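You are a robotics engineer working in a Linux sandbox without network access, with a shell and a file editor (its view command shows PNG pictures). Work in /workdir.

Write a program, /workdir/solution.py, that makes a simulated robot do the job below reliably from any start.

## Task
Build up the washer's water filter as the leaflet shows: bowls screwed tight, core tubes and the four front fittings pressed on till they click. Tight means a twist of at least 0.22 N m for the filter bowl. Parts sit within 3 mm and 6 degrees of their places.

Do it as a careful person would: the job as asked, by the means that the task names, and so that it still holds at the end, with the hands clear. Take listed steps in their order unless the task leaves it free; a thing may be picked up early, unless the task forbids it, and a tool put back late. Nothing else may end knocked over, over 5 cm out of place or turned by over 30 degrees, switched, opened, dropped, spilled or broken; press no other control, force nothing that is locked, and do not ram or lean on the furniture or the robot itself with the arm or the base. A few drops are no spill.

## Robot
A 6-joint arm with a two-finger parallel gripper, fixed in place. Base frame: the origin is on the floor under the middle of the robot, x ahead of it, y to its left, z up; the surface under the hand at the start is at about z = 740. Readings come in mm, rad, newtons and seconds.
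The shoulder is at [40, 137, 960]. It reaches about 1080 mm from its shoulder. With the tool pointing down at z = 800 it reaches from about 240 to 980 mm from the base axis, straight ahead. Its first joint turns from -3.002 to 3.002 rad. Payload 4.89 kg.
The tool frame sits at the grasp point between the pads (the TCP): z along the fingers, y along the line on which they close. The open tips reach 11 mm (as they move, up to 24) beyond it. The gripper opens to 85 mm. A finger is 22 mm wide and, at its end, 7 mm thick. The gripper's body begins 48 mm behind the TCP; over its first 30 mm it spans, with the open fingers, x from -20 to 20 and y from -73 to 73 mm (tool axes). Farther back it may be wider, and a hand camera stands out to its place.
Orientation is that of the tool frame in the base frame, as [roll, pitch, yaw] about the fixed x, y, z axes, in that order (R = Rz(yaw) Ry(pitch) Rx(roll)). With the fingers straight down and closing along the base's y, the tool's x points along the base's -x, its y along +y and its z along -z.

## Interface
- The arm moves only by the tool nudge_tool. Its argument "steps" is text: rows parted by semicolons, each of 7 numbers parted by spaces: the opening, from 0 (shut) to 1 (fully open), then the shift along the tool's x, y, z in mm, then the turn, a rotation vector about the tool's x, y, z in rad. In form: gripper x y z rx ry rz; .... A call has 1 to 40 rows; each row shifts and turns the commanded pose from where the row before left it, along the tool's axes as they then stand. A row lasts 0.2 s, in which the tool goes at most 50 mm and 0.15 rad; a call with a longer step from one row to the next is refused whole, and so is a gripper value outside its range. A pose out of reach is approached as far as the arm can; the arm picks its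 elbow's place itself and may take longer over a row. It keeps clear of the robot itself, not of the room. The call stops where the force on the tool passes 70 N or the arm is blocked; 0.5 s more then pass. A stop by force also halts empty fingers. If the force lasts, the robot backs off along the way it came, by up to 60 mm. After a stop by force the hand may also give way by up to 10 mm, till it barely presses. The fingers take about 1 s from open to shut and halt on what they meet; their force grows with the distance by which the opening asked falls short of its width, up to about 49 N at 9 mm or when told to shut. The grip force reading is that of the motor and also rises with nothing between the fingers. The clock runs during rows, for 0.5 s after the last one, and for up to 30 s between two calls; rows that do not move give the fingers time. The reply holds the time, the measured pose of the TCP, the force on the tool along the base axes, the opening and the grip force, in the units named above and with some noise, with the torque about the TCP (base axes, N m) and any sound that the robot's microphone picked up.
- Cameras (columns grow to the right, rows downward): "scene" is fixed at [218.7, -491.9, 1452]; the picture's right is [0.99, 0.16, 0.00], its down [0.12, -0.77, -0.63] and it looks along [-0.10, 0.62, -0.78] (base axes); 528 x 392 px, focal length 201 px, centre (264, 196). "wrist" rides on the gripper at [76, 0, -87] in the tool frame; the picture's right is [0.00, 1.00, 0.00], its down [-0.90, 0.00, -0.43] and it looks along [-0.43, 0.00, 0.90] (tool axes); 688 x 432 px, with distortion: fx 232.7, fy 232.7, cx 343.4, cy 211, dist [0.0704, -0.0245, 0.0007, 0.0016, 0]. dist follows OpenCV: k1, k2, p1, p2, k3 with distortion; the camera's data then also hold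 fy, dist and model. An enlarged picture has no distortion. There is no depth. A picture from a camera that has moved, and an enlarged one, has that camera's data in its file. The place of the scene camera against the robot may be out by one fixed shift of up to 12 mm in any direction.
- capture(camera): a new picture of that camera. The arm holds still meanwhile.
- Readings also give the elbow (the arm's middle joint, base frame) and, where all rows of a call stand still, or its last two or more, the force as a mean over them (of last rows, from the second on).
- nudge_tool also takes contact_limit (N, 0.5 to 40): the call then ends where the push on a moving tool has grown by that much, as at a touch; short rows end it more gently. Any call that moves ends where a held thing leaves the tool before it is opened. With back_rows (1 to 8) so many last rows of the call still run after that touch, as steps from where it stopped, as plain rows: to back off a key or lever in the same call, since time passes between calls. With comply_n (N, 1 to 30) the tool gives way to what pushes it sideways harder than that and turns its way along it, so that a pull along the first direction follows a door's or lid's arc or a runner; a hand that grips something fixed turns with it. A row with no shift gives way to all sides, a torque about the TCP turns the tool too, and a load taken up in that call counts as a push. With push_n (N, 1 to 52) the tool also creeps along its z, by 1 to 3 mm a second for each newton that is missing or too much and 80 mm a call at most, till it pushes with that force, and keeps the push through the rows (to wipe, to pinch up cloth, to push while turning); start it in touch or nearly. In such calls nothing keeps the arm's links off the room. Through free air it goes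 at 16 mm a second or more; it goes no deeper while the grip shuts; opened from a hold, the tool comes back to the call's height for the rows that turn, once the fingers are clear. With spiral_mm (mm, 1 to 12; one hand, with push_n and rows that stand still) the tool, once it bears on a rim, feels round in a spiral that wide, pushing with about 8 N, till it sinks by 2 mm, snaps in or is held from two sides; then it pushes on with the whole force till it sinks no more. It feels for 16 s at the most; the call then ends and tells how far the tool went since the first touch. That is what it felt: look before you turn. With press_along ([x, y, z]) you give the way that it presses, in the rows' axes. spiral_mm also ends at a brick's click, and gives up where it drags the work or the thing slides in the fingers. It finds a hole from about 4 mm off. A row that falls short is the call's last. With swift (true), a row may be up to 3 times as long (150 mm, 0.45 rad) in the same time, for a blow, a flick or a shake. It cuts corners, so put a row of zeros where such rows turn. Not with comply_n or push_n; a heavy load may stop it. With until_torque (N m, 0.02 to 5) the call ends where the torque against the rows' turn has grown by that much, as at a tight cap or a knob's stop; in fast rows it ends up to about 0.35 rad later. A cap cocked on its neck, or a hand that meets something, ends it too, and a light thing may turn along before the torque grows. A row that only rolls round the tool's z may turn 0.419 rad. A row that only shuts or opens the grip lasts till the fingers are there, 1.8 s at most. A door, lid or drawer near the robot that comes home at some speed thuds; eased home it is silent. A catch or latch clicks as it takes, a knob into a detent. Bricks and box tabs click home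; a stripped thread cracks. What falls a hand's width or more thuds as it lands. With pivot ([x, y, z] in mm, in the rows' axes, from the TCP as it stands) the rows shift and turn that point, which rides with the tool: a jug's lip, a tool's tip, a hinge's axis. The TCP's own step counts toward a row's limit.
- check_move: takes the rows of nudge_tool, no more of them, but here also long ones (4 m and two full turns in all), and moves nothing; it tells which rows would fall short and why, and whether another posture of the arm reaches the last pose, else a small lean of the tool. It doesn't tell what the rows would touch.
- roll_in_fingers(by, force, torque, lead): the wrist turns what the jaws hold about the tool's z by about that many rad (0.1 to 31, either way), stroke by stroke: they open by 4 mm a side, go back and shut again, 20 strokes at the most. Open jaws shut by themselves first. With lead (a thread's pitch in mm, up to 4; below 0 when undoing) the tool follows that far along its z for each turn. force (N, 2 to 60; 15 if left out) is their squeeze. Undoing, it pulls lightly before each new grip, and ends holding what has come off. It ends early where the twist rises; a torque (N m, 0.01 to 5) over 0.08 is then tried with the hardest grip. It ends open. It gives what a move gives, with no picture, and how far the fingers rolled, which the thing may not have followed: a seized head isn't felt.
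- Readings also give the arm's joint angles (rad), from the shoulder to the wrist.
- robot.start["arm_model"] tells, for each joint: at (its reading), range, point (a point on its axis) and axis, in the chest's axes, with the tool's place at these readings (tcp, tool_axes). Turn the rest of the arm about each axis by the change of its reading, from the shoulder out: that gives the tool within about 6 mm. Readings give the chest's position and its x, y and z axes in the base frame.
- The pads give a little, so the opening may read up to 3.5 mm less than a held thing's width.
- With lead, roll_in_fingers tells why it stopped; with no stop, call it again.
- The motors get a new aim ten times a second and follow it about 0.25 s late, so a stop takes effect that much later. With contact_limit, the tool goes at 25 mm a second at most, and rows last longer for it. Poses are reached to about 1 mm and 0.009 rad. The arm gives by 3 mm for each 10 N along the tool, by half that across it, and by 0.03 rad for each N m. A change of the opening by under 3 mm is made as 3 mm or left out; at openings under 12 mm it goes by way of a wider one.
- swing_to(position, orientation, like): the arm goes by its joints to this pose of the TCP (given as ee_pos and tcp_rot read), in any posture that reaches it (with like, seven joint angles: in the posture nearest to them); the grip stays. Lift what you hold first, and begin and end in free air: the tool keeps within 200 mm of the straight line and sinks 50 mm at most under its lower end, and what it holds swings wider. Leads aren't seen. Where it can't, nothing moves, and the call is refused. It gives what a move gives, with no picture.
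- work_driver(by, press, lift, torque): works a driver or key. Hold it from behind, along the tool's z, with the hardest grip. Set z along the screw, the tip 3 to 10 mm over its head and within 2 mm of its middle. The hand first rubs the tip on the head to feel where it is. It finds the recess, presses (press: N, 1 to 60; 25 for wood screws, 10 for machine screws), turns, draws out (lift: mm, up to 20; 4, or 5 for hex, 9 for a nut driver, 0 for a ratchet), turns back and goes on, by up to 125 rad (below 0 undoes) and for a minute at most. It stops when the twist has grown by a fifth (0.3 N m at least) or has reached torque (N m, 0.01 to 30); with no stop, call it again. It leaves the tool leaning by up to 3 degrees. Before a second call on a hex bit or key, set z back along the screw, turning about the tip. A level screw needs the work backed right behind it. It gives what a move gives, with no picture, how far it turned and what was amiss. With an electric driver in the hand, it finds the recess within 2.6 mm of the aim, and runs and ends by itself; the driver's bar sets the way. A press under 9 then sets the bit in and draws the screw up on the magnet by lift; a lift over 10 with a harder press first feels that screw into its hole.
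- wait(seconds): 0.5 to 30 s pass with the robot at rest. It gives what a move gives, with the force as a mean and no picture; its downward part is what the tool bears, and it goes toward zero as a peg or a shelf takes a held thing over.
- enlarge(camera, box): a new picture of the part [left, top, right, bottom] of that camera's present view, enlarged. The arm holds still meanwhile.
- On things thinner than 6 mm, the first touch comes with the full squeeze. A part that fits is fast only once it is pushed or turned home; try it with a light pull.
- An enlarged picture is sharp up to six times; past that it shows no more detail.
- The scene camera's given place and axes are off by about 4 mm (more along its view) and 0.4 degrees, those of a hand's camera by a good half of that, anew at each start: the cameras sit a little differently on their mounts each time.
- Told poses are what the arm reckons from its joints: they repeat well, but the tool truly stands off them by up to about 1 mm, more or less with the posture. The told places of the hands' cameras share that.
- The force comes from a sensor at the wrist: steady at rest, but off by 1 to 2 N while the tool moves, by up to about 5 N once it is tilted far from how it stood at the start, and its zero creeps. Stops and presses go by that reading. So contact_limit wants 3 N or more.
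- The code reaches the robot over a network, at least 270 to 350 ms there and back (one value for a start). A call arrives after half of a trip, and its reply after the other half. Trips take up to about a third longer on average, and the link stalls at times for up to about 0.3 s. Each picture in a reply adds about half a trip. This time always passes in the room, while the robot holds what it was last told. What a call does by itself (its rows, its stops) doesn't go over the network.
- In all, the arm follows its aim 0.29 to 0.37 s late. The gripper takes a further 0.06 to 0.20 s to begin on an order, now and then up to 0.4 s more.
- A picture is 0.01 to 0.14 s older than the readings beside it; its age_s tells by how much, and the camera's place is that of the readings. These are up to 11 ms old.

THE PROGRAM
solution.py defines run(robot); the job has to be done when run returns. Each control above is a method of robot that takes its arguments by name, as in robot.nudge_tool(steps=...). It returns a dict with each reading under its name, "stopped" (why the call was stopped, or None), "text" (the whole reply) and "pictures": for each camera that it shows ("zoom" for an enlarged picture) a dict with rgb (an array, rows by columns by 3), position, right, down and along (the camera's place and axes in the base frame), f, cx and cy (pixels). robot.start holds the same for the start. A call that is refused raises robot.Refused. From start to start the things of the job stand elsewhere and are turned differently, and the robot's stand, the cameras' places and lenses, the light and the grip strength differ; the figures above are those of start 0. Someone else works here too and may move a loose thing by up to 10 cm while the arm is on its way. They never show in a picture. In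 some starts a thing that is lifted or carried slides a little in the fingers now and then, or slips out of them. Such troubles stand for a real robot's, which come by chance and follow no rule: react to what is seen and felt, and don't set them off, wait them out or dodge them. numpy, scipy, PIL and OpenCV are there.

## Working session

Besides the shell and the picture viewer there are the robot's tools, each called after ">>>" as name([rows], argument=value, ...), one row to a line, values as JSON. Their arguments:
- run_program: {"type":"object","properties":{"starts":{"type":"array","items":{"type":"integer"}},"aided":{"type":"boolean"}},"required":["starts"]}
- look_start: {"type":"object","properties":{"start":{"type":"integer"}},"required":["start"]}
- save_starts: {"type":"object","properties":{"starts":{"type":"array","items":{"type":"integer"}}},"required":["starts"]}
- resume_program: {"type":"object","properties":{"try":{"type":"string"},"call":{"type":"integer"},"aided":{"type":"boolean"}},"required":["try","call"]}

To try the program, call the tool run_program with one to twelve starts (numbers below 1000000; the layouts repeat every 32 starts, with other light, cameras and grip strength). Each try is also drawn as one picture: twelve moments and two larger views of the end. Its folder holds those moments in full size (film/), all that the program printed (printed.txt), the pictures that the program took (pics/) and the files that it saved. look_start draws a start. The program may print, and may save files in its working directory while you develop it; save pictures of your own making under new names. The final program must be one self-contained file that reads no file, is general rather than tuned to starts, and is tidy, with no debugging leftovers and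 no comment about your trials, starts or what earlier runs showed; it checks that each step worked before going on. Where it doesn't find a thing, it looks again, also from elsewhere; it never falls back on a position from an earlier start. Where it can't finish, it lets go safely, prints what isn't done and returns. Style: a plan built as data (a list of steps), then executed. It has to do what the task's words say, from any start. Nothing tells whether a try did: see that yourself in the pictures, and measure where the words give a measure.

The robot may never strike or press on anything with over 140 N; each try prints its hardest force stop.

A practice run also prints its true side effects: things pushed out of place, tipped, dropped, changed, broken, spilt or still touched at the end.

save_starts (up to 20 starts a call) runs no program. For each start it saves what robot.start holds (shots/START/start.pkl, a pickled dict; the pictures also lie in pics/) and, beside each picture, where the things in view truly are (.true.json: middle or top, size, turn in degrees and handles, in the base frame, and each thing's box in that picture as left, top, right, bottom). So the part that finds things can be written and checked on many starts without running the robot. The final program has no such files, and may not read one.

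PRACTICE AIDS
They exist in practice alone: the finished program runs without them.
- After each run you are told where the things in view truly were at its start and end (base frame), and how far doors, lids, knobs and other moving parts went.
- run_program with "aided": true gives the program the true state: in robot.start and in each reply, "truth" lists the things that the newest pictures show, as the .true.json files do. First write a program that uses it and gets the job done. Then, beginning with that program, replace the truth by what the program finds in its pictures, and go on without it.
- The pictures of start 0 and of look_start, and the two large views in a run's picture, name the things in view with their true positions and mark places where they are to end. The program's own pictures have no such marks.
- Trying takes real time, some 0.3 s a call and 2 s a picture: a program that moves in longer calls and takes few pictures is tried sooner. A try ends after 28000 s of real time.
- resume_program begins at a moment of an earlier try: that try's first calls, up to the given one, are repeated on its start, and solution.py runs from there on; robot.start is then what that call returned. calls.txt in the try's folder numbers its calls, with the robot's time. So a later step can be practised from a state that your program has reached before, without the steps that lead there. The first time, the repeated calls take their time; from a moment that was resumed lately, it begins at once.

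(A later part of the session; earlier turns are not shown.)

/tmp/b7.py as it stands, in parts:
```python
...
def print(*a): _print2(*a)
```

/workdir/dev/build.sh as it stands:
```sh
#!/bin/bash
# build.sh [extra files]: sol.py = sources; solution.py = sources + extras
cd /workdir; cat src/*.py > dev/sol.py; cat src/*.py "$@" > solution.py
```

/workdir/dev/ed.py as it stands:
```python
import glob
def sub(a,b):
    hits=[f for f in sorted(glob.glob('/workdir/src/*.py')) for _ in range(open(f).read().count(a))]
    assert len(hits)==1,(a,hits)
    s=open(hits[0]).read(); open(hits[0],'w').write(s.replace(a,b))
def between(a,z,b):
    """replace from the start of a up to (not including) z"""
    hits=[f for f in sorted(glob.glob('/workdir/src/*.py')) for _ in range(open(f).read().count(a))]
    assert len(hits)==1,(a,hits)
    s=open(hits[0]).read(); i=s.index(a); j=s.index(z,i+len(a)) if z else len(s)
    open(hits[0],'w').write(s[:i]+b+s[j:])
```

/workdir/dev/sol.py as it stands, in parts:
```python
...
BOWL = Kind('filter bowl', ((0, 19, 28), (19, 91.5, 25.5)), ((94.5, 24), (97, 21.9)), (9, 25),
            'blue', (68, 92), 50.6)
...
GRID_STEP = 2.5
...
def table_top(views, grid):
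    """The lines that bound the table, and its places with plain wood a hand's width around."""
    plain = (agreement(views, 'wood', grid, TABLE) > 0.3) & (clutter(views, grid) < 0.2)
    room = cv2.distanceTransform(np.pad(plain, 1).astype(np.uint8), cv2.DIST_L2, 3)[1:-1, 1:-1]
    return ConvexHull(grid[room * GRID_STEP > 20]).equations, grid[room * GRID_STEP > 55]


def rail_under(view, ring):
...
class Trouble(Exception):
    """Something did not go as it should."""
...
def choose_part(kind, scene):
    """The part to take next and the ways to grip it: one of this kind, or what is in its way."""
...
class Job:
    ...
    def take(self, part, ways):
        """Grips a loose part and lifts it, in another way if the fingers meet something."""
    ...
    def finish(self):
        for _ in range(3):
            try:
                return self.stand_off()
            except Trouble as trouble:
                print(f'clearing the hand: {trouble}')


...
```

View /tmp/v.png

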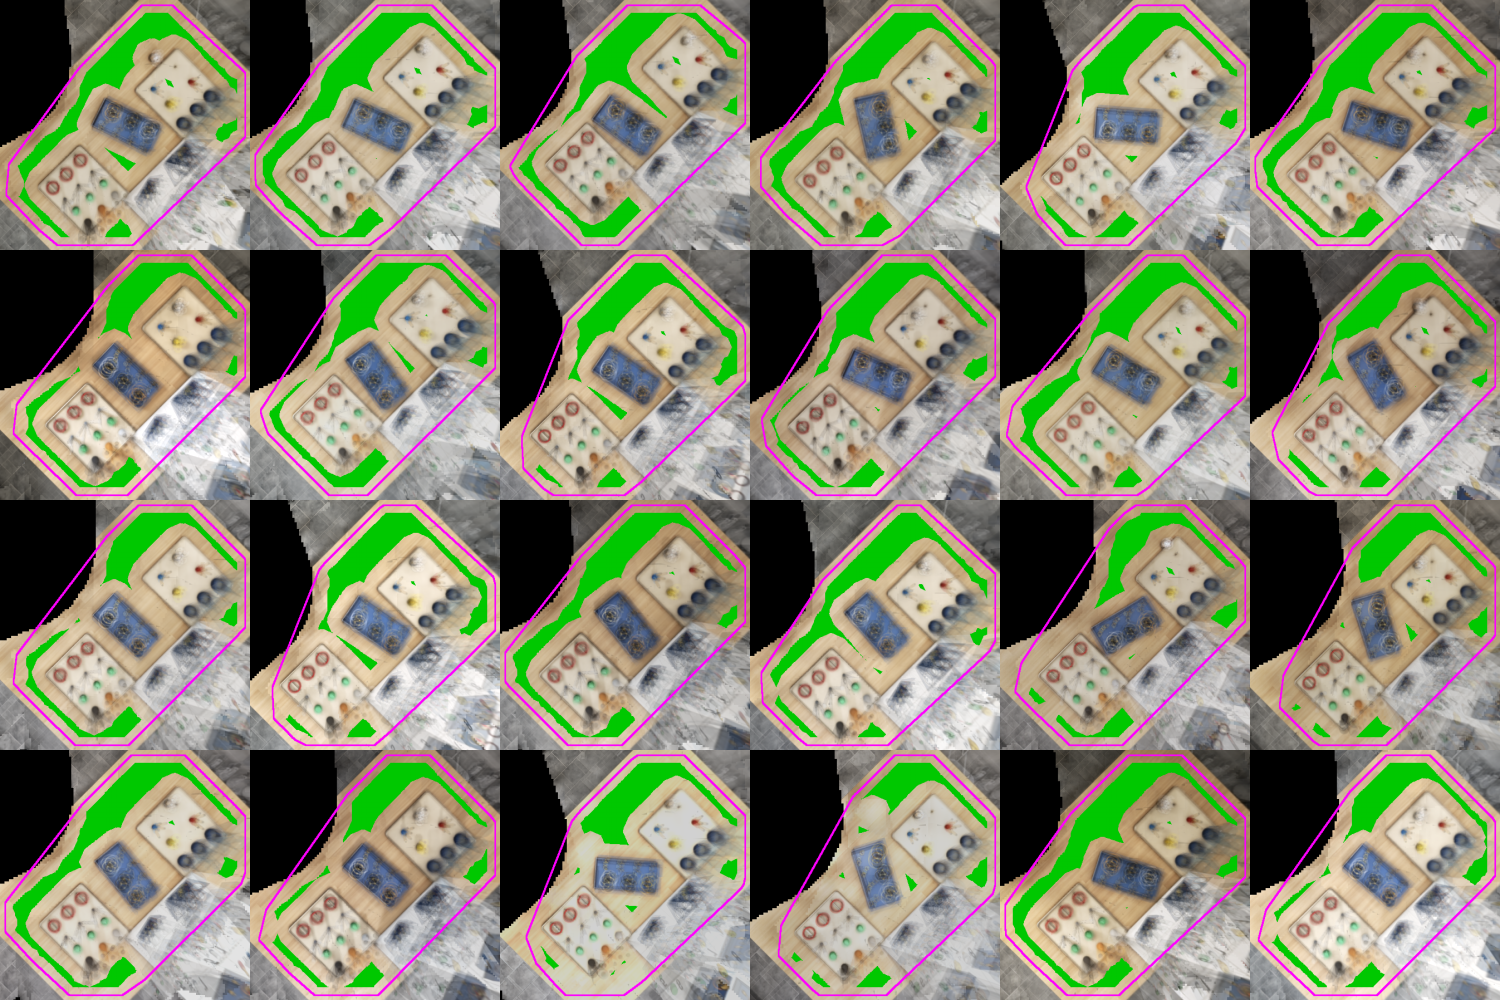

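```bash
cd /workdir/dev; python - <<'E'
from ed import *
sub('''    room = cv2.distanceTransform(np.pad(plain, 1).astype(np.uint8), cv2.DIST_L2, 3)[1:-1, 1:-1]
''','''    room = cv2.distanceTransform(np.pad(plain, 1).astype(np.uint8), cv2.DIST_L2, 3)[1:-1, 1:-1]
    if room.max() * GRID_STEP < 30:
        raise Trouble('the table top was not made out')
''')
E
cd ..; cat dev/resume.py; tail -12 runs/055_start3020/calls.txt | cut -c1-150; grep -n "=====" runs/054_start3020/log.txt
```

```text
"""resume.py run call body.py : solution.py = sources + log + state + body (defines test(job))"""
import sys,pickle,os,subprocess,base64,zlib,numpy as np
sys.path.insert(0,'/workdir/dev')
run,call,body=sys.argv[1],int(sys.argv[2]),sys.argv[3]
subprocess.run(['/workdir/dev/build.sh','dev/h_log.py'])
import sol
d=f'/workdir/runs/{run}/'
if os.path.exists(d+'states.pkl'):
    S=pickle.load(open(d+'states.pkl','rb')); st=S[call]
else:
    s=int(run.split('start')[1]); start=pickle.load(open(f'/workdir/shots/{s}/start.pkl','rb'))
    cam=sol.Camera(start); head,V=pickle.load(open(d+'views.pkl','rb')); cam.correction,cam.gain=V[-1][3],V[-1][4]
    for l in open(d+'log.txt'):
        if l[0]=='#' and int(l[1:].split()[0])>call: break
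        if l.startswith('     head'):
            w=l.replace('[',' ').replace(']',' ').split(); head=np.array([float(w[1]),float(w[2]),np.radians(float(w[3]))])
    st=dict(cam={k:np.array(v).tolist() for k,v in vars(cam).items()},head=head.tolist(),mounted=[],loose=[],held=None,bare=[],opening=None,extra={})
blob=base64.b64encode(zlib.compress(pickle.dumps(st))).decode()
open('/workdir/solution.py','a').write(f'''
import base64,zlib
_ST=pickle.loads(zlib.decompress(base64.b64decode("{blob}")))
def _cam(s,start):
    for k,v in _ST['cam'].items(): setattr(s,k,np.array(v))
    s.gain=s.gain.astype(np.float32)
Camera.__init__=_cam
def run(robot):
    _N[0]={call}; r=_R(robot); job=Job(r,PLAN); K={{s.kind.name:s.kind for s in PLAN}}
    p=lambda q:Part(K[q[0]],np.array(q[1]),np.array(q[2]))
    sc=job.scene; sc.head=np.array(_ST['head']); sc.mounted=[PLAN[i] for i in _ST['mounted']]; sc.loose=[p(q) for q in _ST['loose']]
    sc.bare=np.array(_ST['bare']).reshape(-1,2); job.arm.held=_ST['held'] and p(_ST['held']); vars(sc).update(_ST['extra'])
    if _ST['opening'] is not None: job.arm.opening=_ST['opening']
    job.arm.span=_ST.get('span',0)
    try: test(job)
    except Exception: print(traceback.format_exc()[-900:])
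    pickle.dump(_S,open('states.pkl','wb'))
'''+open(body).read())
417 747.0 s nudge_tool
418 748.7 s nudge_tool
419 750.5 s nudge_tool
420 752.2 s nudge_tool
421 754.1 s nudge_tool
422 755.8 s nudge_tool
423 757.6 s nudge_tool
424 759.3 s nudge_tool
425 761.1 s nudge_tool
426 762.8 s nudge_tool
427 764.5 s nudge_tool
428 766.2 s nudge_tool
66:===== seal ring at -85 mm along the head call 61
123:===== seal ring at +0 mm along the head call 92
178:===== seal ring at +85 mm along the head call 121
232:===== core tube at -85 mm along the head call 149
284:===== core tube at +0 mm along the head call 183
332:===== core tube at +85 mm along the head call 213
381:===== sediment cartridge at -85 mm along the head call 244
425:===== carbon cartridge at +0 mm along the head call 270
472:===== resin cartridge at +85 mm along the head call 299
516:===== cartridge cap at -85 mm along the head call 325
560:===== cartridge cap at +0 mm along the head call 351
603:===== cartridge cap at +85 mm along the head call 376
648:===== filter bowl at -85 mm along the head call 403
716:===== filter bowl at +0 mm along the head call 449
785:===== filter bowl at +85 mm along the head call 496
856:===== pressure gauge at -34 mm along the head call 545
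904:===== shut-off wheel at +34 mm along the head call 575
951:===== inlet hose tail at -100 mm along the head call 604
1002:===== outlet hose tail at +100 mm along the head call 637
```

```bash
cd /workdir; cat > /tmp/body.py <<'E'
def test(job):
    job.scene.bare=job.scene.bare[:0]
    part,ways=choose_part(BOWL,job.scene); before=part.foot.copy()
    job.take(part,ways); job.finish()
    print('held',str(job.arm.held),'taken at',str(before),'tcp',str(job.arm.tcp),'opening',str(job.arm.reading['opening']))
E
python dev/resume.py 054_start3020 403 /tmp/body.py
```

```text
(no output)
```

>>> resume_program(try="054_start3020", call=403)

```text
start 3020: the program ran to its end; ended at 774 s after 19 calls; force stops 0; side effects: none; picture: runs/056_start3020/film.png
truly, at the start (base frame, mm): filter head middle [717.0, 176.0, 763.0], turned 4.0 degrees; seal ring middle [410.0, 410.0, 755.0], turned -45.0 degrees; sediment cartridge middle [686.0, 445.0, 780.0], turned -45.0 degrees; cartridge cap middle [513.0, 513.0, 752.0], turned -45.0 degrees; seal ring middle [470.0, 350.0, 755.0], turned -45.0 degrees; carbon cartridge middle [566.0, 566.0, 780.0], turned -45.0 degrees; cartridge cap middle [573.0, 453.0, 752.0], turned -45.0 degrees; seal ring middle [530.0, 290.0, 755.0], turned -45.0 degrees; resin cartridge middle [626.0, 506.0, 780.0], turned -45.0 degrees; cartridge cap middle [633.0, 392.0, 752.0], turned -45.0 degrees; core tube middle [463.0, 463.0, 784.0], turned -45.0 degrees; filter bowl middle [986.0, 124.0, 793.0], turned -45.0 degrees; core tube middle [523.0, 403.0, 784.0], turned -45.0 degrees; filter bowl middle [1047.0, 64.0, 793.0], turned -45.0 degrees; core tube middle [583.0, 343.0, 784.0], turned -45.0 degrees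; filter bowl middle [1107.0, 4.0, 793.0], turned -45.0 degrees
truly, at the end (base frame, mm): filter head middle [717.0, 176.0, 763.0], turned 4.0 degrees; seal ring middle [629.0, 198.0, 772.0], turned 4.0 degrees; sediment cartridge middle [630.0, 198.0, 805.0], turned 37.0 degrees; cartridge cap middle [630.0, 198.0, 847.0], turned 13.0 degrees; seal ring middle [714.0, 204.0, 772.0], turned 6.0 degrees; carbon cartridge middle [715.0, 205.0, 805.0], turned 7.0 degrees; cartridge cap middle [715.0, 204.0, 847.0], turned 19.0 degrees; seal ring middle [799.0, 210.0, 772.0], turned 6.0 degrees; resin cartridge middle [800.0, 211.0, 805.0], turned 19.0 degrees; cartridge cap middle [800.0, 210.0, 847.0], turned 25.0 degrees; filter bowl middle [983.0, 123.0, 793.0], turned -45.0 degrees; filter bowl middle [1047.0, 64.0, 793.0], turned -45.0 degrees; filter bowl middle [1107.0, 4.0, 793.0], turned -45.0 degrees; inlet hose tail middle [856.0, -28.0, 767.0], turned -45.0 degrees; pressure gauge middle [908.0, -139.0, 761.0], turned 151.0 degrees; shut-off wheel middle [923.0, 39.0, 759.0], turned -45.0 degrees
#422 held None taken at [986.17 123.53 745.  ] tcp [ 717.1  176.9 1000.5] opening 85.2
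```

```bash
cd /workdir; dev/build.sh; cp solution.py /tmp/final_057.py; rm -rf /tmp/src_bak057; cp -r src /tmp/src_bak057; awk 'length>100' solution.py | wc -l; python -m pyflakes solution.py 2>&1 | head; python -c "import solution"
```

```text
0
python3.13: No module named pyflakes
```

>>> run_program(starts=[3020,2016,2017,2018,2019,2020,2021,2022,2023,2024,2025,2026])

```text
start 3020: the program ran to its end; ended at 1524 s after 684 calls; force stops 0; side effects: none; picture: runs/057_start3020/film.png
truly, at the start (base frame, mm): filter head middle [717.0, 176.0, 763.0], turned 4.0 degrees; seal ring middle [410.0, 410.0, 755.0], turned -45.0 degrees; sediment cartridge middle [686.0, 445.0, 780.0], turned -45.0 degrees; cartridge cap middle [513.0, 513.0, 752.0], turned -45.0 degrees; seal ring middle [470.0, 350.0, 755.0], turned -45.0 degrees; carbon cartridge middle [566.0, 566.0, 780.0], turned -45.0 degrees; cartridge cap middle [573.0, 453.0, 752.0], turned -45.0 degrees; seal ring middle [530.0, 290.0, 755.0], turned -45.0 degrees; resin cartridge middle [626.0, 506.0, 780.0], turned -45.0 degrees; cartridge cap middle [633.0, 392.0, 752.0], turned -45.0 degrees; core tube middle [463.0, 463.0, 784.0], turned -45.0 degrees; filter bowl middle [986.0, 124.0, 793.0], turned -45.0 degrees; core tube middle [523.0, 403.0, 784.0], turned -45.0 degrees; filter bowl middle [1047.0, 64.0, 793.0], turned -45.0 degrees; core tube middle [583.0, 343.0, 784.0], turned -45.0 degrees; filter bowl middle [1107.0, 4.0, 793.0], turned -45.0 degrees
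truly, at the end (base frame, mm): filter head middle [716.0, 176.0, 763.0], turned 5.0 degrees; sediment cartridge middle [629.0, 197.0, 805.0], turned 38.0 degrees; cartridge cap middle [629.0, 197.0, 847.0], turned 14.0 degrees; carbon cartridge middle [714.0, 204.0, 805.0], turned 8.0 degrees; cartridge cap middle [714.0, 204.0, 847.0], turned 19.0 degrees; seal ring middle [799.0, 211.0, 772.0], turned 6.0 degrees; resin cartridge middle [798.0, 211.0, 805.0], turned 19.0 degrees; cartridge cap middle [798.0, 211.0, 847.0], turned 24.0 degrees; filter bowl middle [629.0, 197.0, 822.0], turned 43.0 degrees; filter bowl middle [713.0, 204.0, 822.0], turned 49.0 degrees; filter bowl middle [798.0, 211.0, 822.0], turned 47.0 degrees; inlet hose tail middle [620.0, 125.0, 796.0], turned 62.0 degrees; outlet hose tail middle [819.0, 142.0, 796.0], turned 62.0 degrees; pressure gauge middle [685.0, 131.0, 790.0], turned -96.0 degrees; shut-off wheel middle [753.0, 136.0, 789.0], turned 56.0 degrees; filter leaflet middle [938.0, 387.0, 873.0], turned -45.0 degrees
the filter is built up

start 2016: the program ran to its end; ended at 1562 s after 705 calls; force stops 0; side effects: none; picture: runs/057_start2016/film.png
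truly, at the start (base frame, mm): filter head middle [626.0, 263.0, 763.0], turned 34.0 degrees; seal ring middle [339.0, 481.0, 755.0], turned -45.0 degrees; sediment cartridge middle [615.0, 516.0, 780.0], turned -45.0 degrees; cartridge cap middle [442.0, 583.0, 752.0], turned -45.0 degrees; seal ring middle [399.0, 421.0, 755.0], turned -45.0 degrees; carbon cartridge middle [495.0, 636.0, 780.0], turned -45.0 degrees; cartridge cap middle [502.0, 523.0, 752.0], turned -45.0 degrees; seal ring middle [459.0, 361.0, 755.0], turned -45.0 degrees; resin cartridge middle [555.0, 576.0, 780.0], turned -45.0 degrees; cartridge cap middle [562.0, 463.0, 752.0], turned -45.0 degrees; core tube middle [392.0, 534.0, 784.0], turned -45.0 degrees; filter bowl middle [916.0, 194.0, 793.0], turned -45.0 degrees; core tube middle [452.0, 474.0, 784.0], turned -45.0 degrees; filter bowl middle [976.0, 134.0, 793.0], turned -45.0 degrees; core tube middle [513.0, 414.0, 784.0], turned -45.0 degrees; filter bowl middle [1036.0, 74.0, 793.0], turned -45.0 degrees
truly, at the end (base frame, mm): filter head middle [626.0, 263.0, 763.0], turned 34.0 degrees; seal ring middle [681.0, 334.0, 772.0], turned 27.0 degrees; sediment cartridge middle [540.0, 240.0, 805.0], turned 67.0 degrees; cartridge cap middle [681.0, 334.0, 847.0], turned 30.0 degrees; carbon cartridge middle [611.0, 286.0, 805.0], turned 30.0 degrees; cartridge cap middle [611.0, 286.0, 847.0], turned 44.0 degrees; resin cartridge middle [681.0, 333.0, 805.0], turned 37.0 degrees; cartridge cap middle [540.0, 239.0, 847.0], turned 48.0 degrees; filter bowl middle [540.0, 240.0, 822.0], turned 64.0 degrees; filter bowl middle [611.0, 287.0, 822.0], turned 71.0 degrees; filter bowl middle [681.0, 334.0, 822.0], turned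 66.0 degrees; inlet hose tail middle [567.0, 172.0, 796.0], turned 84.0 degrees; outlet hose tail middle [733.0, 283.0, 796.0], turned 84.0 degrees; pressure gauge middle [622.0, 209.0, 790.0], turned 134.0 degrees; shut-off wheel middle [678.0, 246.0, 789.0], turned 79.0 degrees; filter leaflet middle [867.0, 457.0, 873.0], turned -45.0 degrees
filter bowl at +85 mm along the head: the filter bowl is not where it was
the filter is built up

start 2017: the program ran to its end; ended at 1583 s after 674 calls; force stops 0; side effects: none; picture: runs/057_start2017/film.png
truly, at the start (base frame, mm): filter head middle [683.0, 328.0, 763.0], turned 68.0 degrees; seal ring middle [374.0, 587.0, 755.0], turned -45.0 degrees; sediment cartridge middle [651.0, 622.0, 780.0], turned -45.0 degrees; cartridge cap middle [477.0, 689.0, 752.0], turned -45.0 degrees; seal ring middle [435.0, 527.0, 755.0], turned -45.0 degrees; carbon cartridge middle [530.0, 742.0, 780.0], turned -45.0 degrees; cartridge cap middle [537.0, 629.0, 752.0], turned -45.0 degrees; seal ring middle [495.0, 467.0, 755.0], turned -45.0 degrees; resin cartridge middle [590.0, 682.0, 780.0], turned -45.0 degrees; cartridge cap middle [598.0, 569.0, 752.0], turned -45.0 degrees; core tube middle [428.0, 640.0, 784.0], turned -45.0 degrees; filter bowl middle [951.0, 301.0, 793.0], turned -45.0 degrees; core tube middle [488.0, 580.0, 784.0], turned -45.0 degrees; filter bowl middle [1011.0, 240.0, 793.0], turned -45.0 degrees; core tube middle [548.0, 520.0, 784.0], turned -45.0 degrees; filter bowl middle [1071.0, 180.0, 793.0], turned -45.0 degrees
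truly, at the end (base frame, mm): filter head middle [684.0, 327.0, 763.0], turned 67.0 degrees; seal ring middle [691.0, 415.0, 772.0], turned 70.0 degrees; sediment cartridge middle [625.0, 259.0, 805.0], turned 70.0 degrees; cartridge cap middle [691.0, 416.0, 847.0], turned 62.0 degrees; carbon cartridge middle [658.0, 338.0, 805.0], turned 64.0 degrees; cartridge cap middle [658.0, 338.0, 847.0], turned 69.0 degrees; resin cartridge middle [691.0, 416.0, 805.0], turned 69.0 degrees; cartridge cap middle [625.0, 259.0, 847.0], turned 76.0 degrees; filter bowl middle [625.0, 259.0, 822.0], turned 89.0 degrees; filter bowl middle [658.0, 338.0, 822.0], turned 99.0 degrees; filter bowl middle [691.0, 416.0, 822.0], turned 101.0 degrees; inlet hose tail middle [685.0, 218.0, 796.0], turned 113.0 degrees; outlet hose tail middle [762.0, 403.0, 796.0], turned 113.0 degrees; pressure gauge middle [710.0, 279.0, 790.0], turned 41.0 degrees; shut-off wheel middle [736.0, 342.0, 789.0], turned 106.0 degrees; filter leaflet middle [903.0, 563.0, 873.0], turned -45.0 degrees
the filter is built up

start 2018: the program ran to its end; ended at 2494 s after 1101 calls; force stops 0; side effects: none; picture: runs/057_start2018/film.png
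truly, at the start (base frame, mm): filter head middle [668.0, 180.0, 763.0], turned -146.0 degrees; seal ring middle [374.0, 445.0, 755.0], turned -45.0 degrees; sediment cartridge middle [651.0, 481.0, 780.0], turned -45.0 degrees; cartridge cap middle [477.0, 548.0, 752.0], turned -45.0 degrees; seal ring middle [435.0, 385.0, 755.0], turned -45.0 degrees; carbon cartridge middle [530.0, 601.0, 780.0], turned -45.0 degrees; cartridge cap middle [537.0, 488.0, 752.0], turned -45.0 degrees; seal ring middle [495.0, 325.0, 755.0], turned -45.0 degrees; resin cartridge middle [590.0, 541.0, 780.0], turned -45.0 degrees; cartridge cap middle [598.0, 428.0, 752.0], turned -45.0 degrees; core tube middle [428.0, 498.0, 784.0], turned -45.0 degrees; filter bowl middle [951.0, 159.0, 793.0], turned -45.0 degrees; core tube middle [488.0, 438.0, 784.0], turned -45.0 degrees; filter bowl middle [1011.0, 99.0, 793.0], turned -45.0 degrees; core tube middle [548.0, 378.0, 784.0], turned -45.0 degrees; filter bowl middle [1071.0, 39.0, 793.0], turned -45.0 degrees
truly, at the end (base frame, mm): filter head middle [664.0, 192.0, 763.0], turned -152.0 degrees; seal ring middle [603.0, 128.0, 772.0], turned -148.0 degrees; sediment cartridge middle [753.0, 208.0, 805.0], turned -119.0 degrees; cartridge cap middle [602.0, 128.0, 847.0], turned -149.0 degrees; seal ring middle [753.0, 208.0, 772.0], turned -147.0 degrees; carbon cartridge middle [677.0, 168.0, 805.0], turned -148.0 degrees; cartridge cap middle [752.0, 208.0, 847.0], turned -135.0 degrees; seal ring middle [678.0, 168.0, 772.0], turned 109.0 degrees; resin cartridge middle [602.0, 129.0, 805.0], turned 105.0 degrees; cartridge cap middle [678.0, 168.0, 847.0], turned -137.0 degrees; filter bowl middle [752.0, 207.0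, 822.0], turned -120.0 degrees; filter bowl middle [677.0, 168.0, 822.0], turned -117.0 degrees; filter bowl middle [602.0, 128.0, 822.0], turned -111.0 degrees; inlet hose tail middle [732.0, 277.0, 796.0], turned -95.0 degrees; outlet hose tail middle [556.0, 184.0, 796.0], turned -166.0 degrees; pressure gauge middle [674.0, 246.0, 790.0], turned -85.0 degrees
seal ring at +0 mm along the head: the seal ring slipped from the fingers
resin cartridge at +85 mm along the head: the resin cartridge slipped from the fingers
cartridge cap at -85 mm along the head: the cartridge cap slipped from the fingers
filter bowl at -85 mm along the head: the head is not where it was
outlet hose tail at +100 mm along the head: the outlet hose tail slipped from the fingers
outlet hose tail at +100 mm along the head: not home yet
the filter is built up

start 2019: the program ran to its end; ended at 1609 s after 720 calls; force stops 0; side effects: none; picture: runs/057_start2019/film.png
truly, at the start (base frame, mm): filter head middle [758.0, 188.0, 763.0], turned -47.0 degrees; seal ring middle [410.0, 410.0, 755.0], turned -45.0 degrees; sediment cartridge middle [686.0, 445.0, 780.0], turned -45.0 degrees; cartridge cap middle [513.0, 513.0, 752.0], turned -45.0 degrees; seal ring middle [470.0, 350.0, 755.0], turned -45.0 degrees; carbon cartridge middle [566.0, 566.0, 780.0], turned -45.0 degrees; cartridge cap middle [573.0, 453.0, 752.0], turned -45.0 degrees; seal ring middle [530.0, 290.0, 755.0], turned -45.0 degrees; resin cartridge middle [626.0, 506.0, 780.0], turned -45.0 degrees; cartridge cap middle [633.0, 392.0, 752.0], turned -45.0 degrees; core tube middle [463.0, 463.0, 784.0], turned -45.0 degrees; filter bowl middle [986.0, 124.0, 793.0], turned -45.0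 degrees; core tube middle [523.0, 403.0, 784.0], turned -45.0 degrees; filter bowl middle [1047.0, 64.0, 793.0], turned -45.0 degrees; core tube middle [583.0, 343.0, 784.0], turned -45.0 degrees; filter bowl middle [1107.0, 4.0, 793.0], turned -45.0 degrees
truly, at the end (base frame, mm): filter head middle [757.0, 187.0, 763.0], turned -47.0 degrees; sediment cartridge middle [720.0, 268.0, 805.0], turned -14.0 degrees; cartridge cap middle [719.0, 268.0, 847.0], turned -36.0 degrees; seal ring middle [777.0, 207.0, 772.0], turned -42.0 degrees; carbon cartridge middle [777.0, 206.0, 805.0], turned -44.0 degrees; cartridge cap middle [777.0, 206.0, 847.0], turned -32.0 degrees; seal ring middle [835.0, 144.0, 772.0], turned -43.0 degrees; resin cartridge middle [835.0, 144.0, 805.0], turned -32.0 degrees; cartridge cap middle [835.0, 143.0, 847.0], turned -26.0 degrees; filter bowl middle [719.0, 269.0, 822.0], turned -10.0 degrees; filter bowl middle [777.0, 206.0, 822.0], turned -2.0 degrees; filter bowl middle [835.0, 144.0, 822.0], turned -24.0 degrees; inlet hose tail middle [657.0, 231.0, 796.0], turned 9.0 degrees; outlet hose tail middle [793.0, 85.0, 796.0], turned 10.0 degrees; pressure gauge middle [702.0, 183.0, 790.0], turned -151.0 degrees; shut-off wheel middle [748.0, 133.0, 789.0], turned -2.0 degrees
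the filter is built up

start 2020: the program ran to its end; ended at 1878 s after 808 calls; force stops 0; side effects: none; picture: runs/057_start2020/film.png
truly, at the start (base frame, mm): filter head middle [711.0, 161.0, 763.0], turned 46.0 degrees; seal ring middle [410.0, 410.0, 755.0], turned -45.0 degrees; sediment cartridge middle [686.0, 446.0, 780.0], turned -45.0 degrees; cartridge cap middle [512.0, 513.0, 752.0], turned -45.0 degrees; seal ring middle [470.0, 350.0, 755.0], turned -45.0 degrees; carbon cartridge middle [565.0, 566.0, 780.0], turned -45.0 degrees; cartridge cap middle [573.0, 453.0, 752.0], turned -45.0 degrees; seal ring middle [530.0, 290.0, 755.0], turned -45.0 degrees; resin cartridge middle [626.0, 506.0, 780.0], turned -45.0 degrees; cartridge cap middle [633.0, 393.0, 752.0], turned -45.0 degrees; core tube middle [463.0, 463.0, 784.0], turned -45.0 degrees; filter bowl middle [986.0, 124.0, 793.0], turned -45.0 degrees; core tube middle [523.0, 403.0, 784.0], turned -45.0 degrees; filter bowl middle [1046.0, 64.0, 793.0], turned -45.0 degrees; core tube middle [583.0, 343.0, 784.0], turned -45.0 degrees; filter bowl middle [1107.0, 4.0, 793.0], turned -45.0 degrees
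truly, at the end (base frame, mm): filter head middle [710.0, 163.0, 763.0], turned 46.0 degrees; sediment cartridge middle [631.0, 121.0, 805.0], turned 79.0 degrees; cartridge cap middle [631.0, 121.0, 847.0], turned 56.0 degrees; carbon cartridge middle [690.0, 183.0, 805.0], turned 56.0 degrees; cartridge cap middle [690.0, 182.0, 847.0], turned 61.0 degrees; seal ring middle [748.0, 243.0, 772.0], turned 55.0 degrees; resin cartridge middle [748.0, 244.0, 805.0], turned 61.0 degrees; cartridge cap middle [749.0, 244.0, 847.0], turned 67.0 degrees; filter bowl middle [631.0, 121.0, 822.0], turned 80.0 degrees; filter bowl middle [690.0, 182.0, 822.0], turned 85.0 degrees; filter bowl middle [749.0, 244.0, 822.0], turned 83.0 degrees; inlet hose tail middle [672.0, 61.0, 796.0], turned -69.0 degrees; outlet hose tail middle [810.0, 205.0, 796.0], turned 104.0 degrees; pressure gauge middle [717.0, 109.0, 790.0], turned -49.0 degrees; shut-off wheel middle [765.0, 158.0, 789.0], turned 97.0 degrees; filter leaflet middle [938.0, 387.0, 873.0], turned -45.0 degrees
inlet hose tail at -100 mm along the head: the inlet hose tail slipped from the fingers
the filter is built up

start 2021: the program ran to its end; ended at 1565 s after 707 calls; force stops 0; side effects: none; picture: runs/057_start2021/film.png
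truly, at the start (base frame, mm): filter head middle [722.0, 378.0, 763.0], turned -45.0 degrees; seal ring middle [374.0, 587.0, 755.0], turned -45.0 degrees; sediment cartridge middle [650.0, 623.0, 780.0], turned -45.0 degrees; cartridge cap middle [477.0, 690.0, 752.0], turned -45.0 degrees; seal ring middle [434.0, 527.0, 755.0], turned -45.0 degrees; carbon cartridge middle [530.0, 743.0, 780.0], turned -45.0 degrees; cartridge cap middle [537.0, 630.0, 752.0], turned -45.0 degrees; seal ring middle [495.0, 467.0, 755.0], turned -45.0 degrees; resin cartridge middle [590.0, 683.0, 780.0], turned -45.0 degrees; cartridge cap middle [597.0, 569.0, 752.0], turned -45.0 degrees; core tube middle [427.0, 640.0, 784.0], turned -45.0 degrees; filter bowl middle [951.0, 301.0, 793.0], turned -45.0 degrees; core tube middle [487.0, 580.0, 784.0], turned -45.0 degrees; filter bowl middle [1011.0, 241.0, 793.0], turned -45.0 degrees; core tube middle [548.0, 520.0, 784.0], turned -45.0 degrees; filter bowl middle [1071.0, 181.0, 793.0], turned -45.0 degrees
truly, at the end (base frame, mm): filter head middle [718.0, 376.0, 763.0], turned -44.0 degrees; seal ring middle [798.0, 338.0, 772.0], turned -48.0 degrees; sediment cartridge middle [678.0, 455.0, 805.0], turned -40.0 degrees; cartridge cap middle [798.0, 337.0, 847.0], turned -47.0 degrees; seal ring middle [737.0, 397.0, 772.0], turned -42.0 degrees; carbon cartridge middle [739.0, 396.0, 805.0], turned -47.0 degrees; cartridge cap middle [738.0, 396.0, 847.0], turned -43.0 degrees; resin cartridge middle [799.0, 337.0, 805.0], turned -41.0 degrees; cartridge cap middle [677.0, 456.0, 847.0], turned -34.0 degrees; filter bowl middle [677.0, 456.0, 822.0], turned -21.0 degrees; filter bowl middle [738.0, 396.0,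 822.0], turned -10.0 degrees; filter bowl middle [799.0, 337.0, 822.0], turned -6.0 degrees; inlet hose tail middle [617.0, 416.0, 796.0], turned 1.0 degrees; outlet hose tail middle [760.0, 276.0, 796.0], turned 3.0 degrees; pressure gauge middle [664.0, 369.0, 790.0], turned 1.0 degrees; shut-off wheel middle [713.0, 322.0, 789.0], turned -6.0 degrees
the filter is built up

start 2022: the program ran to its end; ended at 1681 s after 731 calls; force stops 0; side effects: none; picture: runs/057_start2022/film.png
truly, at the start (base frame, mm): filter head middle [639.0, 284.0, 763.0], turned -131.0 degrees; seal ring middle [339.0, 552.0, 755.0], turned -45.0 degrees; sediment cartridge middle [615.0, 587.0, 780.0], turned -45.0 degrees; cartridge cap middle [442.0, 654.0, 752.0], turned -45.0 degrees; seal ring middle [399.0, 491.0, 755.0], turned -45.0 degrees; carbon cartridge middle [495.0, 707.0, 780.0], turned -45.0 degrees; cartridge cap middle [502.0, 594.0, 752.0], turned -45.0 degrees; seal ring middle [459.0, 431.0, 755.0], turned -45.0 degrees; resin cartridge middle [555.0, 647.0, 780.0], turned -45.0 degrees; cartridge cap middle [562.0, 534.0, 752.0], turned -45.0 degrees; core tube middle [392.0, 604.0, 784.0], turned -45.0 degrees; filter bowl middle [916.0, 265.0, 793.0], turned -45.0 degrees; core tube middle [452.0, 544.0, 784.0], turned -45.0 degrees; filter bowl middle [976.0, 205.0, 793.0], turned -45.0 degrees; core tube middle [513.0, 484.0, 784.0], turned -45.0 degrees; filter bowl middle [1036.0, 145.0, 793.0], turned -45.0 degrees
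truly, at the end (base frame, mm): filter head middle [638.0, 284.0, 763.0], turned -132.0 degrees; seal ring middle [603.0, 202.0, 772.0], turned -136.0 degrees; sediment cartridge middle [716.0, 328.0, 805.0], turned -117.0 degrees; cartridge cap middle [603.0, 202.0, 847.0], turned -135.0 degrees; seal ring middle [660.0, 266.0, 772.0], turned -130.0 degrees; carbon cartridge middle [660.0, 266.0, 805.0], turned -147.0 degrees; cartridge cap middle [660.0, 265.0, 847.0], turned -116.0 degrees; resin cartridge middle [603.0, 202.0, 805.0], turned -129.0 degrees; cartridge cap middle [716.0, 329.0, 847.0], turned -122.0 degrees; filter bowl middle [716.0, 329.0, 822.0], turned -97.0 degrees; filter bowl middle [659.0, 265.0, 822.0], turned -99.0 degrees; filter bowl middle [603.0, 202.0, 822.0], turned -99.0 degrees; inlet hose tail middle [673.0, 387.0, 796.0], turned -86.0 degrees; outlet hose tail middle [540.0, 238.0, 796.0], turned -82.0 degrees; pressure gauge middle [629.0, 338.0, 790.0], turned 94.0 degrees; shut-off wheel middle [584.0, 287.0, 789.0], turned -93.0 degrees
carbon cartridge at +0 mm along the head: the carbon cartridge slipped from the fingers
the filter is built up

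start 2023: the program ran to its end; ended at 1583 s after 728 calls; force stops 0; side effects: none; picture: runs/057_start2023/film.png
truly, at the start (base frame, mm): filter head middle [673.0, 318.0, 763.0], turned 28.0 degrees; seal ring middle [374.0, 587.0, 755.0], turned -45.0 degrees; sediment cartridge middle [651.0, 622.0, 780.0], turned -45.0 degrees; cartridge cap middle [477.0, 689.0, 752.0], turned -45.0 degrees; seal ring middle [435.0, 527.0, 755.0], turned -45.0 degrees; carbon cartridge middle [530.0, 742.0, 780.0], turned -45.0 degrees; cartridge cap middle [537.0, 629.0, 752.0], turned -45.0 degrees; seal ring middle [495.0, 467.0, 755.0], turned -45.0 degrees; resin cartridge middle [590.0, 682.0, 780.0], turned -45.0 degrees; cartridge cap middle [598.0, 569.0, 752.0], turned -45.0 degrees; core tube middle [428.0, 640.0, 784.0], turned -45.0 degrees; filter bowl middle [951.0, 301.0, 793.0], turned -45.0 degrees; core tube middle [488.0, 580.0, 784.0], turned -45.0 degrees; filter bowl middle [1011.0, 240.0, 793.0], turned -45.0 degrees; core tube middle [548.0, 520.0, 784.0], turned -45.0 degrees; filter bowl middle [1071.0, 180.0, 793.0], turned -45.0 degrees
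truly, at the end (base frame, mm): filter head middle [672.0, 318.0, 763.0], turned 28.0 degrees; seal ring middle [733.0, 382.0, 772.0], turned 25.0 degrees; sediment cartridge middle [583.0, 303.0, 805.0], turned 31.0 degrees; cartridge cap middle [734.0, 382.0, 847.0], turned 24.0 degrees; seal ring middle [658.0, 342.0, 772.0], turned 32.0 degrees; carbon cartridge middle [658.0, 343.0, 805.0], turned 25.0 degrees; cartridge cap middle [659.0, 342.0, 847.0], turned 31.0 degrees; resin cartridge middle [734.0, 382.0, 805.0], turned 31.0 degrees; cartridge cap middle [584.0, 302.0, 847.0], turned 36.0 degrees; filter bowl middle [584.0, 303.0, 822.0], turned 52.0 degrees; filter bowl middle [659.0, 342.0, 822.0], turned 45.0 degrees; filter bowl middle [734.0, 382.0, 822.0], turned 59.0 degrees; inlet hose tail middle [604.0, 233.0, 796.0], turned 74.0 degrees; outlet hose tail middle [781.0, 326.0, 796.0], turned 74.0 degrees; pressure gauge middle [662.0, 264.0, 790.0], turned -178.0 degrees; shut-off wheel middle [722.0, 295.0, 789.0], turned 66.0 degrees
inlet hose tail at -100 mm along the head: not home yet
the filter is built up

start 2024: the program ran to its end; ended at 2257 s after 984 calls; force stops 0; side effects: none; picture: runs/057_start2024/film.png
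truly, at the start (base frame, mm): filter head middle [698.0, 311.0, 763.0], turned -154.0 degrees; seal ring middle [374.0, 587.0, 755.0], turned -45.0 degrees; sediment cartridge middle [651.0, 622.0, 780.0], turned -45.0 degrees; cartridge cap middle [477.0, 689.0, 752.0], turned -45.0 degrees; seal ring middle [435.0, 527.0, 755.0], turned -45.0 degrees; carbon cartridge middle [530.0, 742.0, 780.0], turned -45.0 degrees; cartridge cap middle [537.0, 629.0, 752.0], turned -45.0 degrees; seal ring middle [495.0, 467.0, 755.0], turned -45.0 degrees; resin cartridge middle [590.0, 682.0, 780.0], turned -45.0 degrees; cartridge cap middle [598.0, 569.0, 752.0], turned -45.0 degrees; core tube middle [428.0, 640.0, 784.0], turned -45.0 degrees; filter bowl middle [951.0, 301.0, 793.0], turned -45.0 degrees; core tube middle [488.0, 580.0, 784.0], turned -45.0 degrees; filter bowl middle [1011.0, 240.0, 793.0], turned -45.0 degrees; core tube middle [548.0, 520.0, 784.0], turned -45.0 degrees; filter bowl middle [1071.0, 180.0, 793.0], turned -45.0 degrees
truly, at the end (base frame, mm): filter head middle [698.0, 309.0, 763.0], turned -155.0 degrees; seal ring middle [633.0, 246.0, 772.0], turned -155.0 degrees; sediment cartridge middle [787.0, 319.0, 805.0], turned -153.0 degrees; cartridge cap middle [633.0, 247.0, 847.0], turned -166.0 degrees; seal ring middle [709.0, 283.0, 772.0], turned -151.0 degrees; carbon cartridge middle [710.0, 284.0, 805.0], turned -158.0 degrees; cartridge cap middle [710.0, 283.0, 847.0], turned -152.0 degrees; seal ring middle [786.0, 319.0, 772.0], turned -157.0 degrees; resin cartridge middle [633.0, 246.0, 805.0], turned -152.0 degrees; cartridge cap middle [786.0, 319.0, 847.0], turned -144.0 degrees; filter bowl middle [787.0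, 320.0, 822.0], turned -129.0 degrees; filter bowl middle [710.0, 283.0, 822.0], turned -121.0 degrees; filter bowl middle [633.0, 247.0, 822.0], turned -120.0 degrees; inlet hose tail middle [770.0, 390.0, 796.0], turned -109.0 degrees; outlet hose tail middle [589.0, 305.0, 796.0], turned -112.0 degrees; pressure gauge middle [710.0, 362.0, 790.0], turned -69.0 degrees
core tube at +85 mm along the head: the core tube slipped from the fingers
cartridge cap at +85 mm along the head: the cartridge cap slipped from the fingers
cartridge cap at +85 mm along the head: the cartridge cap slipped from the fingers
filter bowl at +0 mm along the head: the filter bowl does not go onto its place
the filter is built up

start 2025: the program ran to its end; ended at 1693 s after 760 calls; force stops 0; side effects: none; picture: runs/057_start2025/film.png
truly, at the start (base frame, mm): filter head middle [740.0, 331.0, 763.0], turned -155.0 degrees; seal ring middle [410.0, 552.0, 755.0], turned -45.0 degrees; sediment cartridge middle [686.0, 587.0, 780.0], turned -45.0 degrees; cartridge cap middle [512.0, 654.0, 752.0], turned -45.0 degrees; seal ring middle [470.0, 492.0, 755.0], turned -45.0 degrees; carbon cartridge middle [565.0, 707.0, 780.0], turned -45.0 degrees; cartridge cap middle [573.0, 594.0, 752.0], turned -45.0 degrees; seal ring middle [530.0, 431.0, 755.0], turned -45.0 degrees; resin cartridge middle [626.0, 647.0, 780.0], turned -45.0 degrees; cartridge cap middle [633.0, 534.0, 752.0], turned -45.0 degrees; core tube middle [463.0, 605.0, 784.0], turned -45.0 degrees; filter bowl middle [986.0, 266.0, 793.0], turned -45.0 degrees; core tube middle [523.0, 545.0, 784.0], turned -45.0 degrees; filter bowl middle [1046.0, 205.0, 793.0], turned -45.0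 degrees; core tube middle [583.0, 485.0, 784.0], turned -45.0 degrees; filter bowl middle [1107.0, 145.0, 793.0], turned -45.0 degrees
truly, at the end (base frame, mm): filter head middle [739.0, 327.0, 763.0], turned -158.0 degrees; seal ring middle [670.0, 270.0, 772.0], turned -159.0 degrees; sediment cartridge middle [828.0, 333.0, 805.0], turned -155.0 degrees; cartridge cap middle [671.0, 269.0, 847.0], turned -161.0 degrees; carbon cartridge middle [750.0, 302.0, 805.0], turned -161.0 degrees; cartridge cap middle [750.0, 301.0, 847.0], turned -155.0 degrees; seal ring middle [828.0, 333.0, 772.0], turned -156.0 degrees; resin cartridge middle [671.0, 270.0, 805.0], turned -155.0 degrees; cartridge cap middle [828.0, 333.0, 847.0], turned -149.0 degrees; filter bowl middle [828.0, 333.0, 822.0], turned -133.0 degrees; filter bowl middle [749.0, 301.0, 822.0], turned -100.0 degrees; filter bowl middle [670.0, 270.0, 822.0], turned -126.0 degrees; inlet hose tail middle [816.0, 404.0, 796.0], turned -113.0 degrees; outlet hose tail middle [630.0, 330.0, 796.0], turned -110.0 degrees; pressure gauge middle [755.0, 380.0, 790.0], turned 13.0 degrees; shut-off wheel middle [691.0, 354.0, 789.0], turned -120.0 degrees
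outlet hose tail at +100 mm along the head: not home yet
the filter is built up

start 2026: the program ran to its end; ended at 1538 s after 682 calls; force stops 0; side effects: none; picture: runs/057_start2026/film.png
truly, at the start (base frame, mm): filter head middle [700.0, 304.0, 763.0], turned -143.0 degrees; seal ring middle [410.0, 481.0, 755.0], turned -45.0 degrees; sediment cartridge middle [686.0, 516.0, 780.0], turned -45.0 degrees; cartridge cap middle [513.0, 583.0, 752.0], turned -45.0 degrees; seal ring middle [470.0, 421.0, 755.0], turned -45.0 degrees; carbon cartridge middle [566.0, 636.0, 780.0], turned -45.0 degrees; cartridge cap middle [573.0, 523.0, 752.0], turned -45.0 degrees; seal ring middle [530.0, 361.0, 755.0], turned -45.0 degrees; resin cartridge middle [626.0, 576.0, 780.0], turned -45.0 degrees; cartridge cap middle [633.0, 463.0, 752.0], turned -45.0 degrees; core tube middle [463.0, 534.0, 784.0], turned -45.0 degrees; filter bowl middle [986.0, 194.0, 793.0], turned -45.0 degrees; core tube middle [523.0, 474.0, 784.0], turned -45.0 degrees; filter bowl middle [1047.0, 134.0, 793.0], turned -45.0 degrees; core tube middle [583.0, 414.0, 784.0], turned -45.0 degrees; filter bowl middle [1107.0, 74.0, 793.0], turned -45.0 degrees
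truly, at the end (base frame, mm): filter head middle [700.0, 304.0, 763.0], turned -143.0 degrees; seal ring middle [649.0, 232.0, 772.0], turned -138.0 degrees; sediment cartridge middle [786.0, 332.0, 805.0], turned -110.0 degrees; cartridge cap middle [649.0, 231.0, 847.0], turned -140.0 degrees; carbon cartridge middle [717.0, 281.0, 805.0], turned -140.0 degrees; cartridge cap middle [785.0, 332.0, 847.0], turned -134.0 degrees; resin cartridge middle [648.0, 231.0, 805.0], turned -134.0 degrees; cartridge cap middle [717.0, 281.0, 847.0], turned -129.0 degrees; filter bowl middle [785.0, 332.0, 822.0], turned -114.0 degrees; filter bowl middle [717.0, 282.0, 822.0], turned -103.0 degrees; filter bowl middle [649.0, 231.0, 822.0], turned -73.0 degrees; inlet hose tail middle [755.0, 398.0, 796.0], turned -92.0 degrees; outlet hose tail middle [594.0, 279.0, 796.0], turned -93.0 degrees; pressure gauge middle [702.0, 359.0, 790.0], turned 43.0 degrees; shut-off wheel middle [647.0, 318.0, 789.0], turned -99.0 degrees; filter leaflet middle [938.0, 457.0, 873.0], turned -45.0 degrees
the filter is built up
```

```bash
cd /workdir; cat > /tmp/t_end.py <<'E'
import numpy as np
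D={
3020:((716,176,5),dict(c=[(629,197),(714,204),(798,211)],k=[(629,197),(714,204),(798,211)],b=[(629,197),(713,204),(798,211)],r=[None,None,(799,211)],f=[(620,125),(685,131),(753,136),(819,142)])),
2016:((626,263,34),dict(c=[(540,240),(611,286),(681,333)],k=[(540,239),(611,286),(681,334)],b=[(540,240),(611,287),(681,334)],r=[None,None,(681,334)],f=[(567,172),(622,209),(678,246),(733,283)])),
2017:((684,327,67),dict(c=[(625,259),(658,338),(691,416)],k=[(625,259),(658,338),(691,416)],b=[(625,259),(658,338),(691,416)],r=[None,None,(691,415)],f=[(685,218),(710,279),(736,342),(762,403)])),
2018:((664,192,-152),dict(c=[(753,208),(677,168),(602,129)],k=[(752,208),(678,168),(602,128)],b=[(752,207),(677,168),(602,128)],r=[(753,208),(678,168),(603,128)],f=[(732,277),(674,246),None,(556,184)])),
2019:((757,187,-47),dict(c=[(720,268),(777,206),(835,144)],k=[(719,268),(777,206),(835,143)],b=[(719,269),(777,206),(835,144)],r=[None,(777,207),(835,144)],f=[(657,231),(702,183),(748,133),(793,85)])),
2020:((710,163,46),dict(c=[(631,121),(690,183),(748,244)],k=[(631,121),(690,182),(749,244)],b=[(631,121),(690,182),(749,244)],r=[None,None,(748,243)],f=[(672,61),(717,109),(765,158),(810,205)])),
2021:((718,376,-44),dict(c=[(678,455),(739,396),(799,337)],k=[(677,456),(738,396),(798,337)],b=[(677,456),(738,396),(799,337)],r=[None,(737,397),(798,338)],f=[(617,416),(664,369),(713,322),(760,276)])),
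2022:((638,284,-132),dict(c=[(716,328),(660,266),(603,202)],k=[(716,329),(660,265),(603,202)],b=[(716,329),(659,265),(603,202)],r=[None,(660,266),(603,202)],f=[(673,387),(629,338),(584,287),(540,238)])),
2023:((672,318,28),dict(c=[(583,303),(658,343),(734,382)],k=[(584,302),(659,342),(734,382)],b=[(584,303),(659,342),(734,382)],r=[None,(658,342),(733,382)],f=[(604,233),(662,264),(722,295),(781,326)])),
2024:((698,309,-155),dict(c=[(787,319),(710,284),(633,246)],k=[(786,319),(710,283),(633,247)],b=[(787,320),(710,283),(633,247)],r=[(786,319),(709,283),(633,246)],f=[(770,390),(710,362),None,(589,305)])),
2025:((739,327,-158),dict(c=[(828,333),(750,302),(671,270)],k=[(828,333),(750,301),(671,269)],b=[(828,333),(749,301),(670,270)],r=[(828,333),None,(670,270)],f=[(816,404),(755,380),(691,354),(630,330)])),
2026:((700,304,-143),dict(c=[(786,332),(717,281),(648,231)],k=[(785,332),(717,281),(649,231)],b=[(785,332),(717,282),(649,231)],r=[None,None,(649,232)],f=[(755,398),(702,359),(647,318),(594,279)]))}
N=[(-85,28),(0,28),(85,28)]; P=[(-100,-43),(-33.8,-43),(33.8,-43),(100,-43)]
for s,((x,y,a),G) in D.items():
    a=np.radians(a); R=np.array([[np.cos(a),-np.sin(a)],[np.sin(a),np.cos(a)]])
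    print(s,{k:round(max(np.linalg.norm(R@q+(x,y)-p) for p,q in zip(v,P if k=='f' else N) if p),1).item() for k,v in G.items()})
E
python /tmp/t_end.py; ls runs/057_start2018/film; python - <<'E'
import cv2,numpy as np,glob
ims=[]
for s in (3020,*range(2016,2027)):
    d=f'/workdir/runs/057_start{s}/'; fs=sorted(glob.glob(d+'pics/*_zoom.png'),key=lambda f:int(f.split('/')[-1].split('_')[0]))
    im=cv2.imread(d+'film.png')[600:,640:]; im=cv2.resize(im,(480,300),interpolation=cv2.INTER_AREA); cv2.putText(im,str(s),(5,290),0,.8,(0,0,255),2); ims.append(im)
cv2.imwrite('/tmp/v.png',np.vstack([np.hstack(ims[i:i+3]) for i in range(0,12,3)]))
E
```

```text
3020 {'c': 0.5, 'k': 0.5, 'b': 0.6, 'r': 0.8, 'f': 1.3}
2016 {'c': 1.3, 'k': 0.7, 'b': 1.3, 'r': 0.3, 'f': 0.6}
2017 {'c': 0.7, 'k': 0.7, 'b': 0.7, 'r': 1.3, 'f': 1.0}
2018 {'c': 1.6, 'k': 1.1, 'b': 0.7, 'r': 1.1, 'f': 1.1}
2019 {'c': 0.6, 'k': 1.0, 'b': 0.9, 'r': 1.0, 'f': 0.9}
2020 {'c': 1.0, 'k': 0.5, 'b': 0.5, 'r': 1.1, 'f': 0.8}
2021 {'c': 1.7, 'k': 1.1, 'b': 1.1, 'r': 1.1, 'f': 1.7}
2022 {'c': 1.4, 'k': 1.2, 'b': 1.1, 'r': 1.4, 'f': 1.0}
2023 {'c': 0.9, 'k': 0.8, 'b': 0.7, 'r': 1.1, 'f': 1.1}
2024 {'c': 1.7, 'k': 1.0, 'b': 0.7, 'r': 1.7, 'f': 0.7}
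2025 {'c': 1.1, 'k': 0.5, 'b': 1.1, 'r': 1.1, 'f': 0.9}
2026 {'c': 1.5, 'k': 0.8, 'b': 0.8, 'r': 1.5, 'f': 1.1}
00_0s.png
01_54s.png
02_141s.png
03_202s.png
04_363s.png
05_559s.png
06_891s.png
07_1180s.png
08_1466s.png
09_1714s.png
10_2116s.png
11_2494s.png
```

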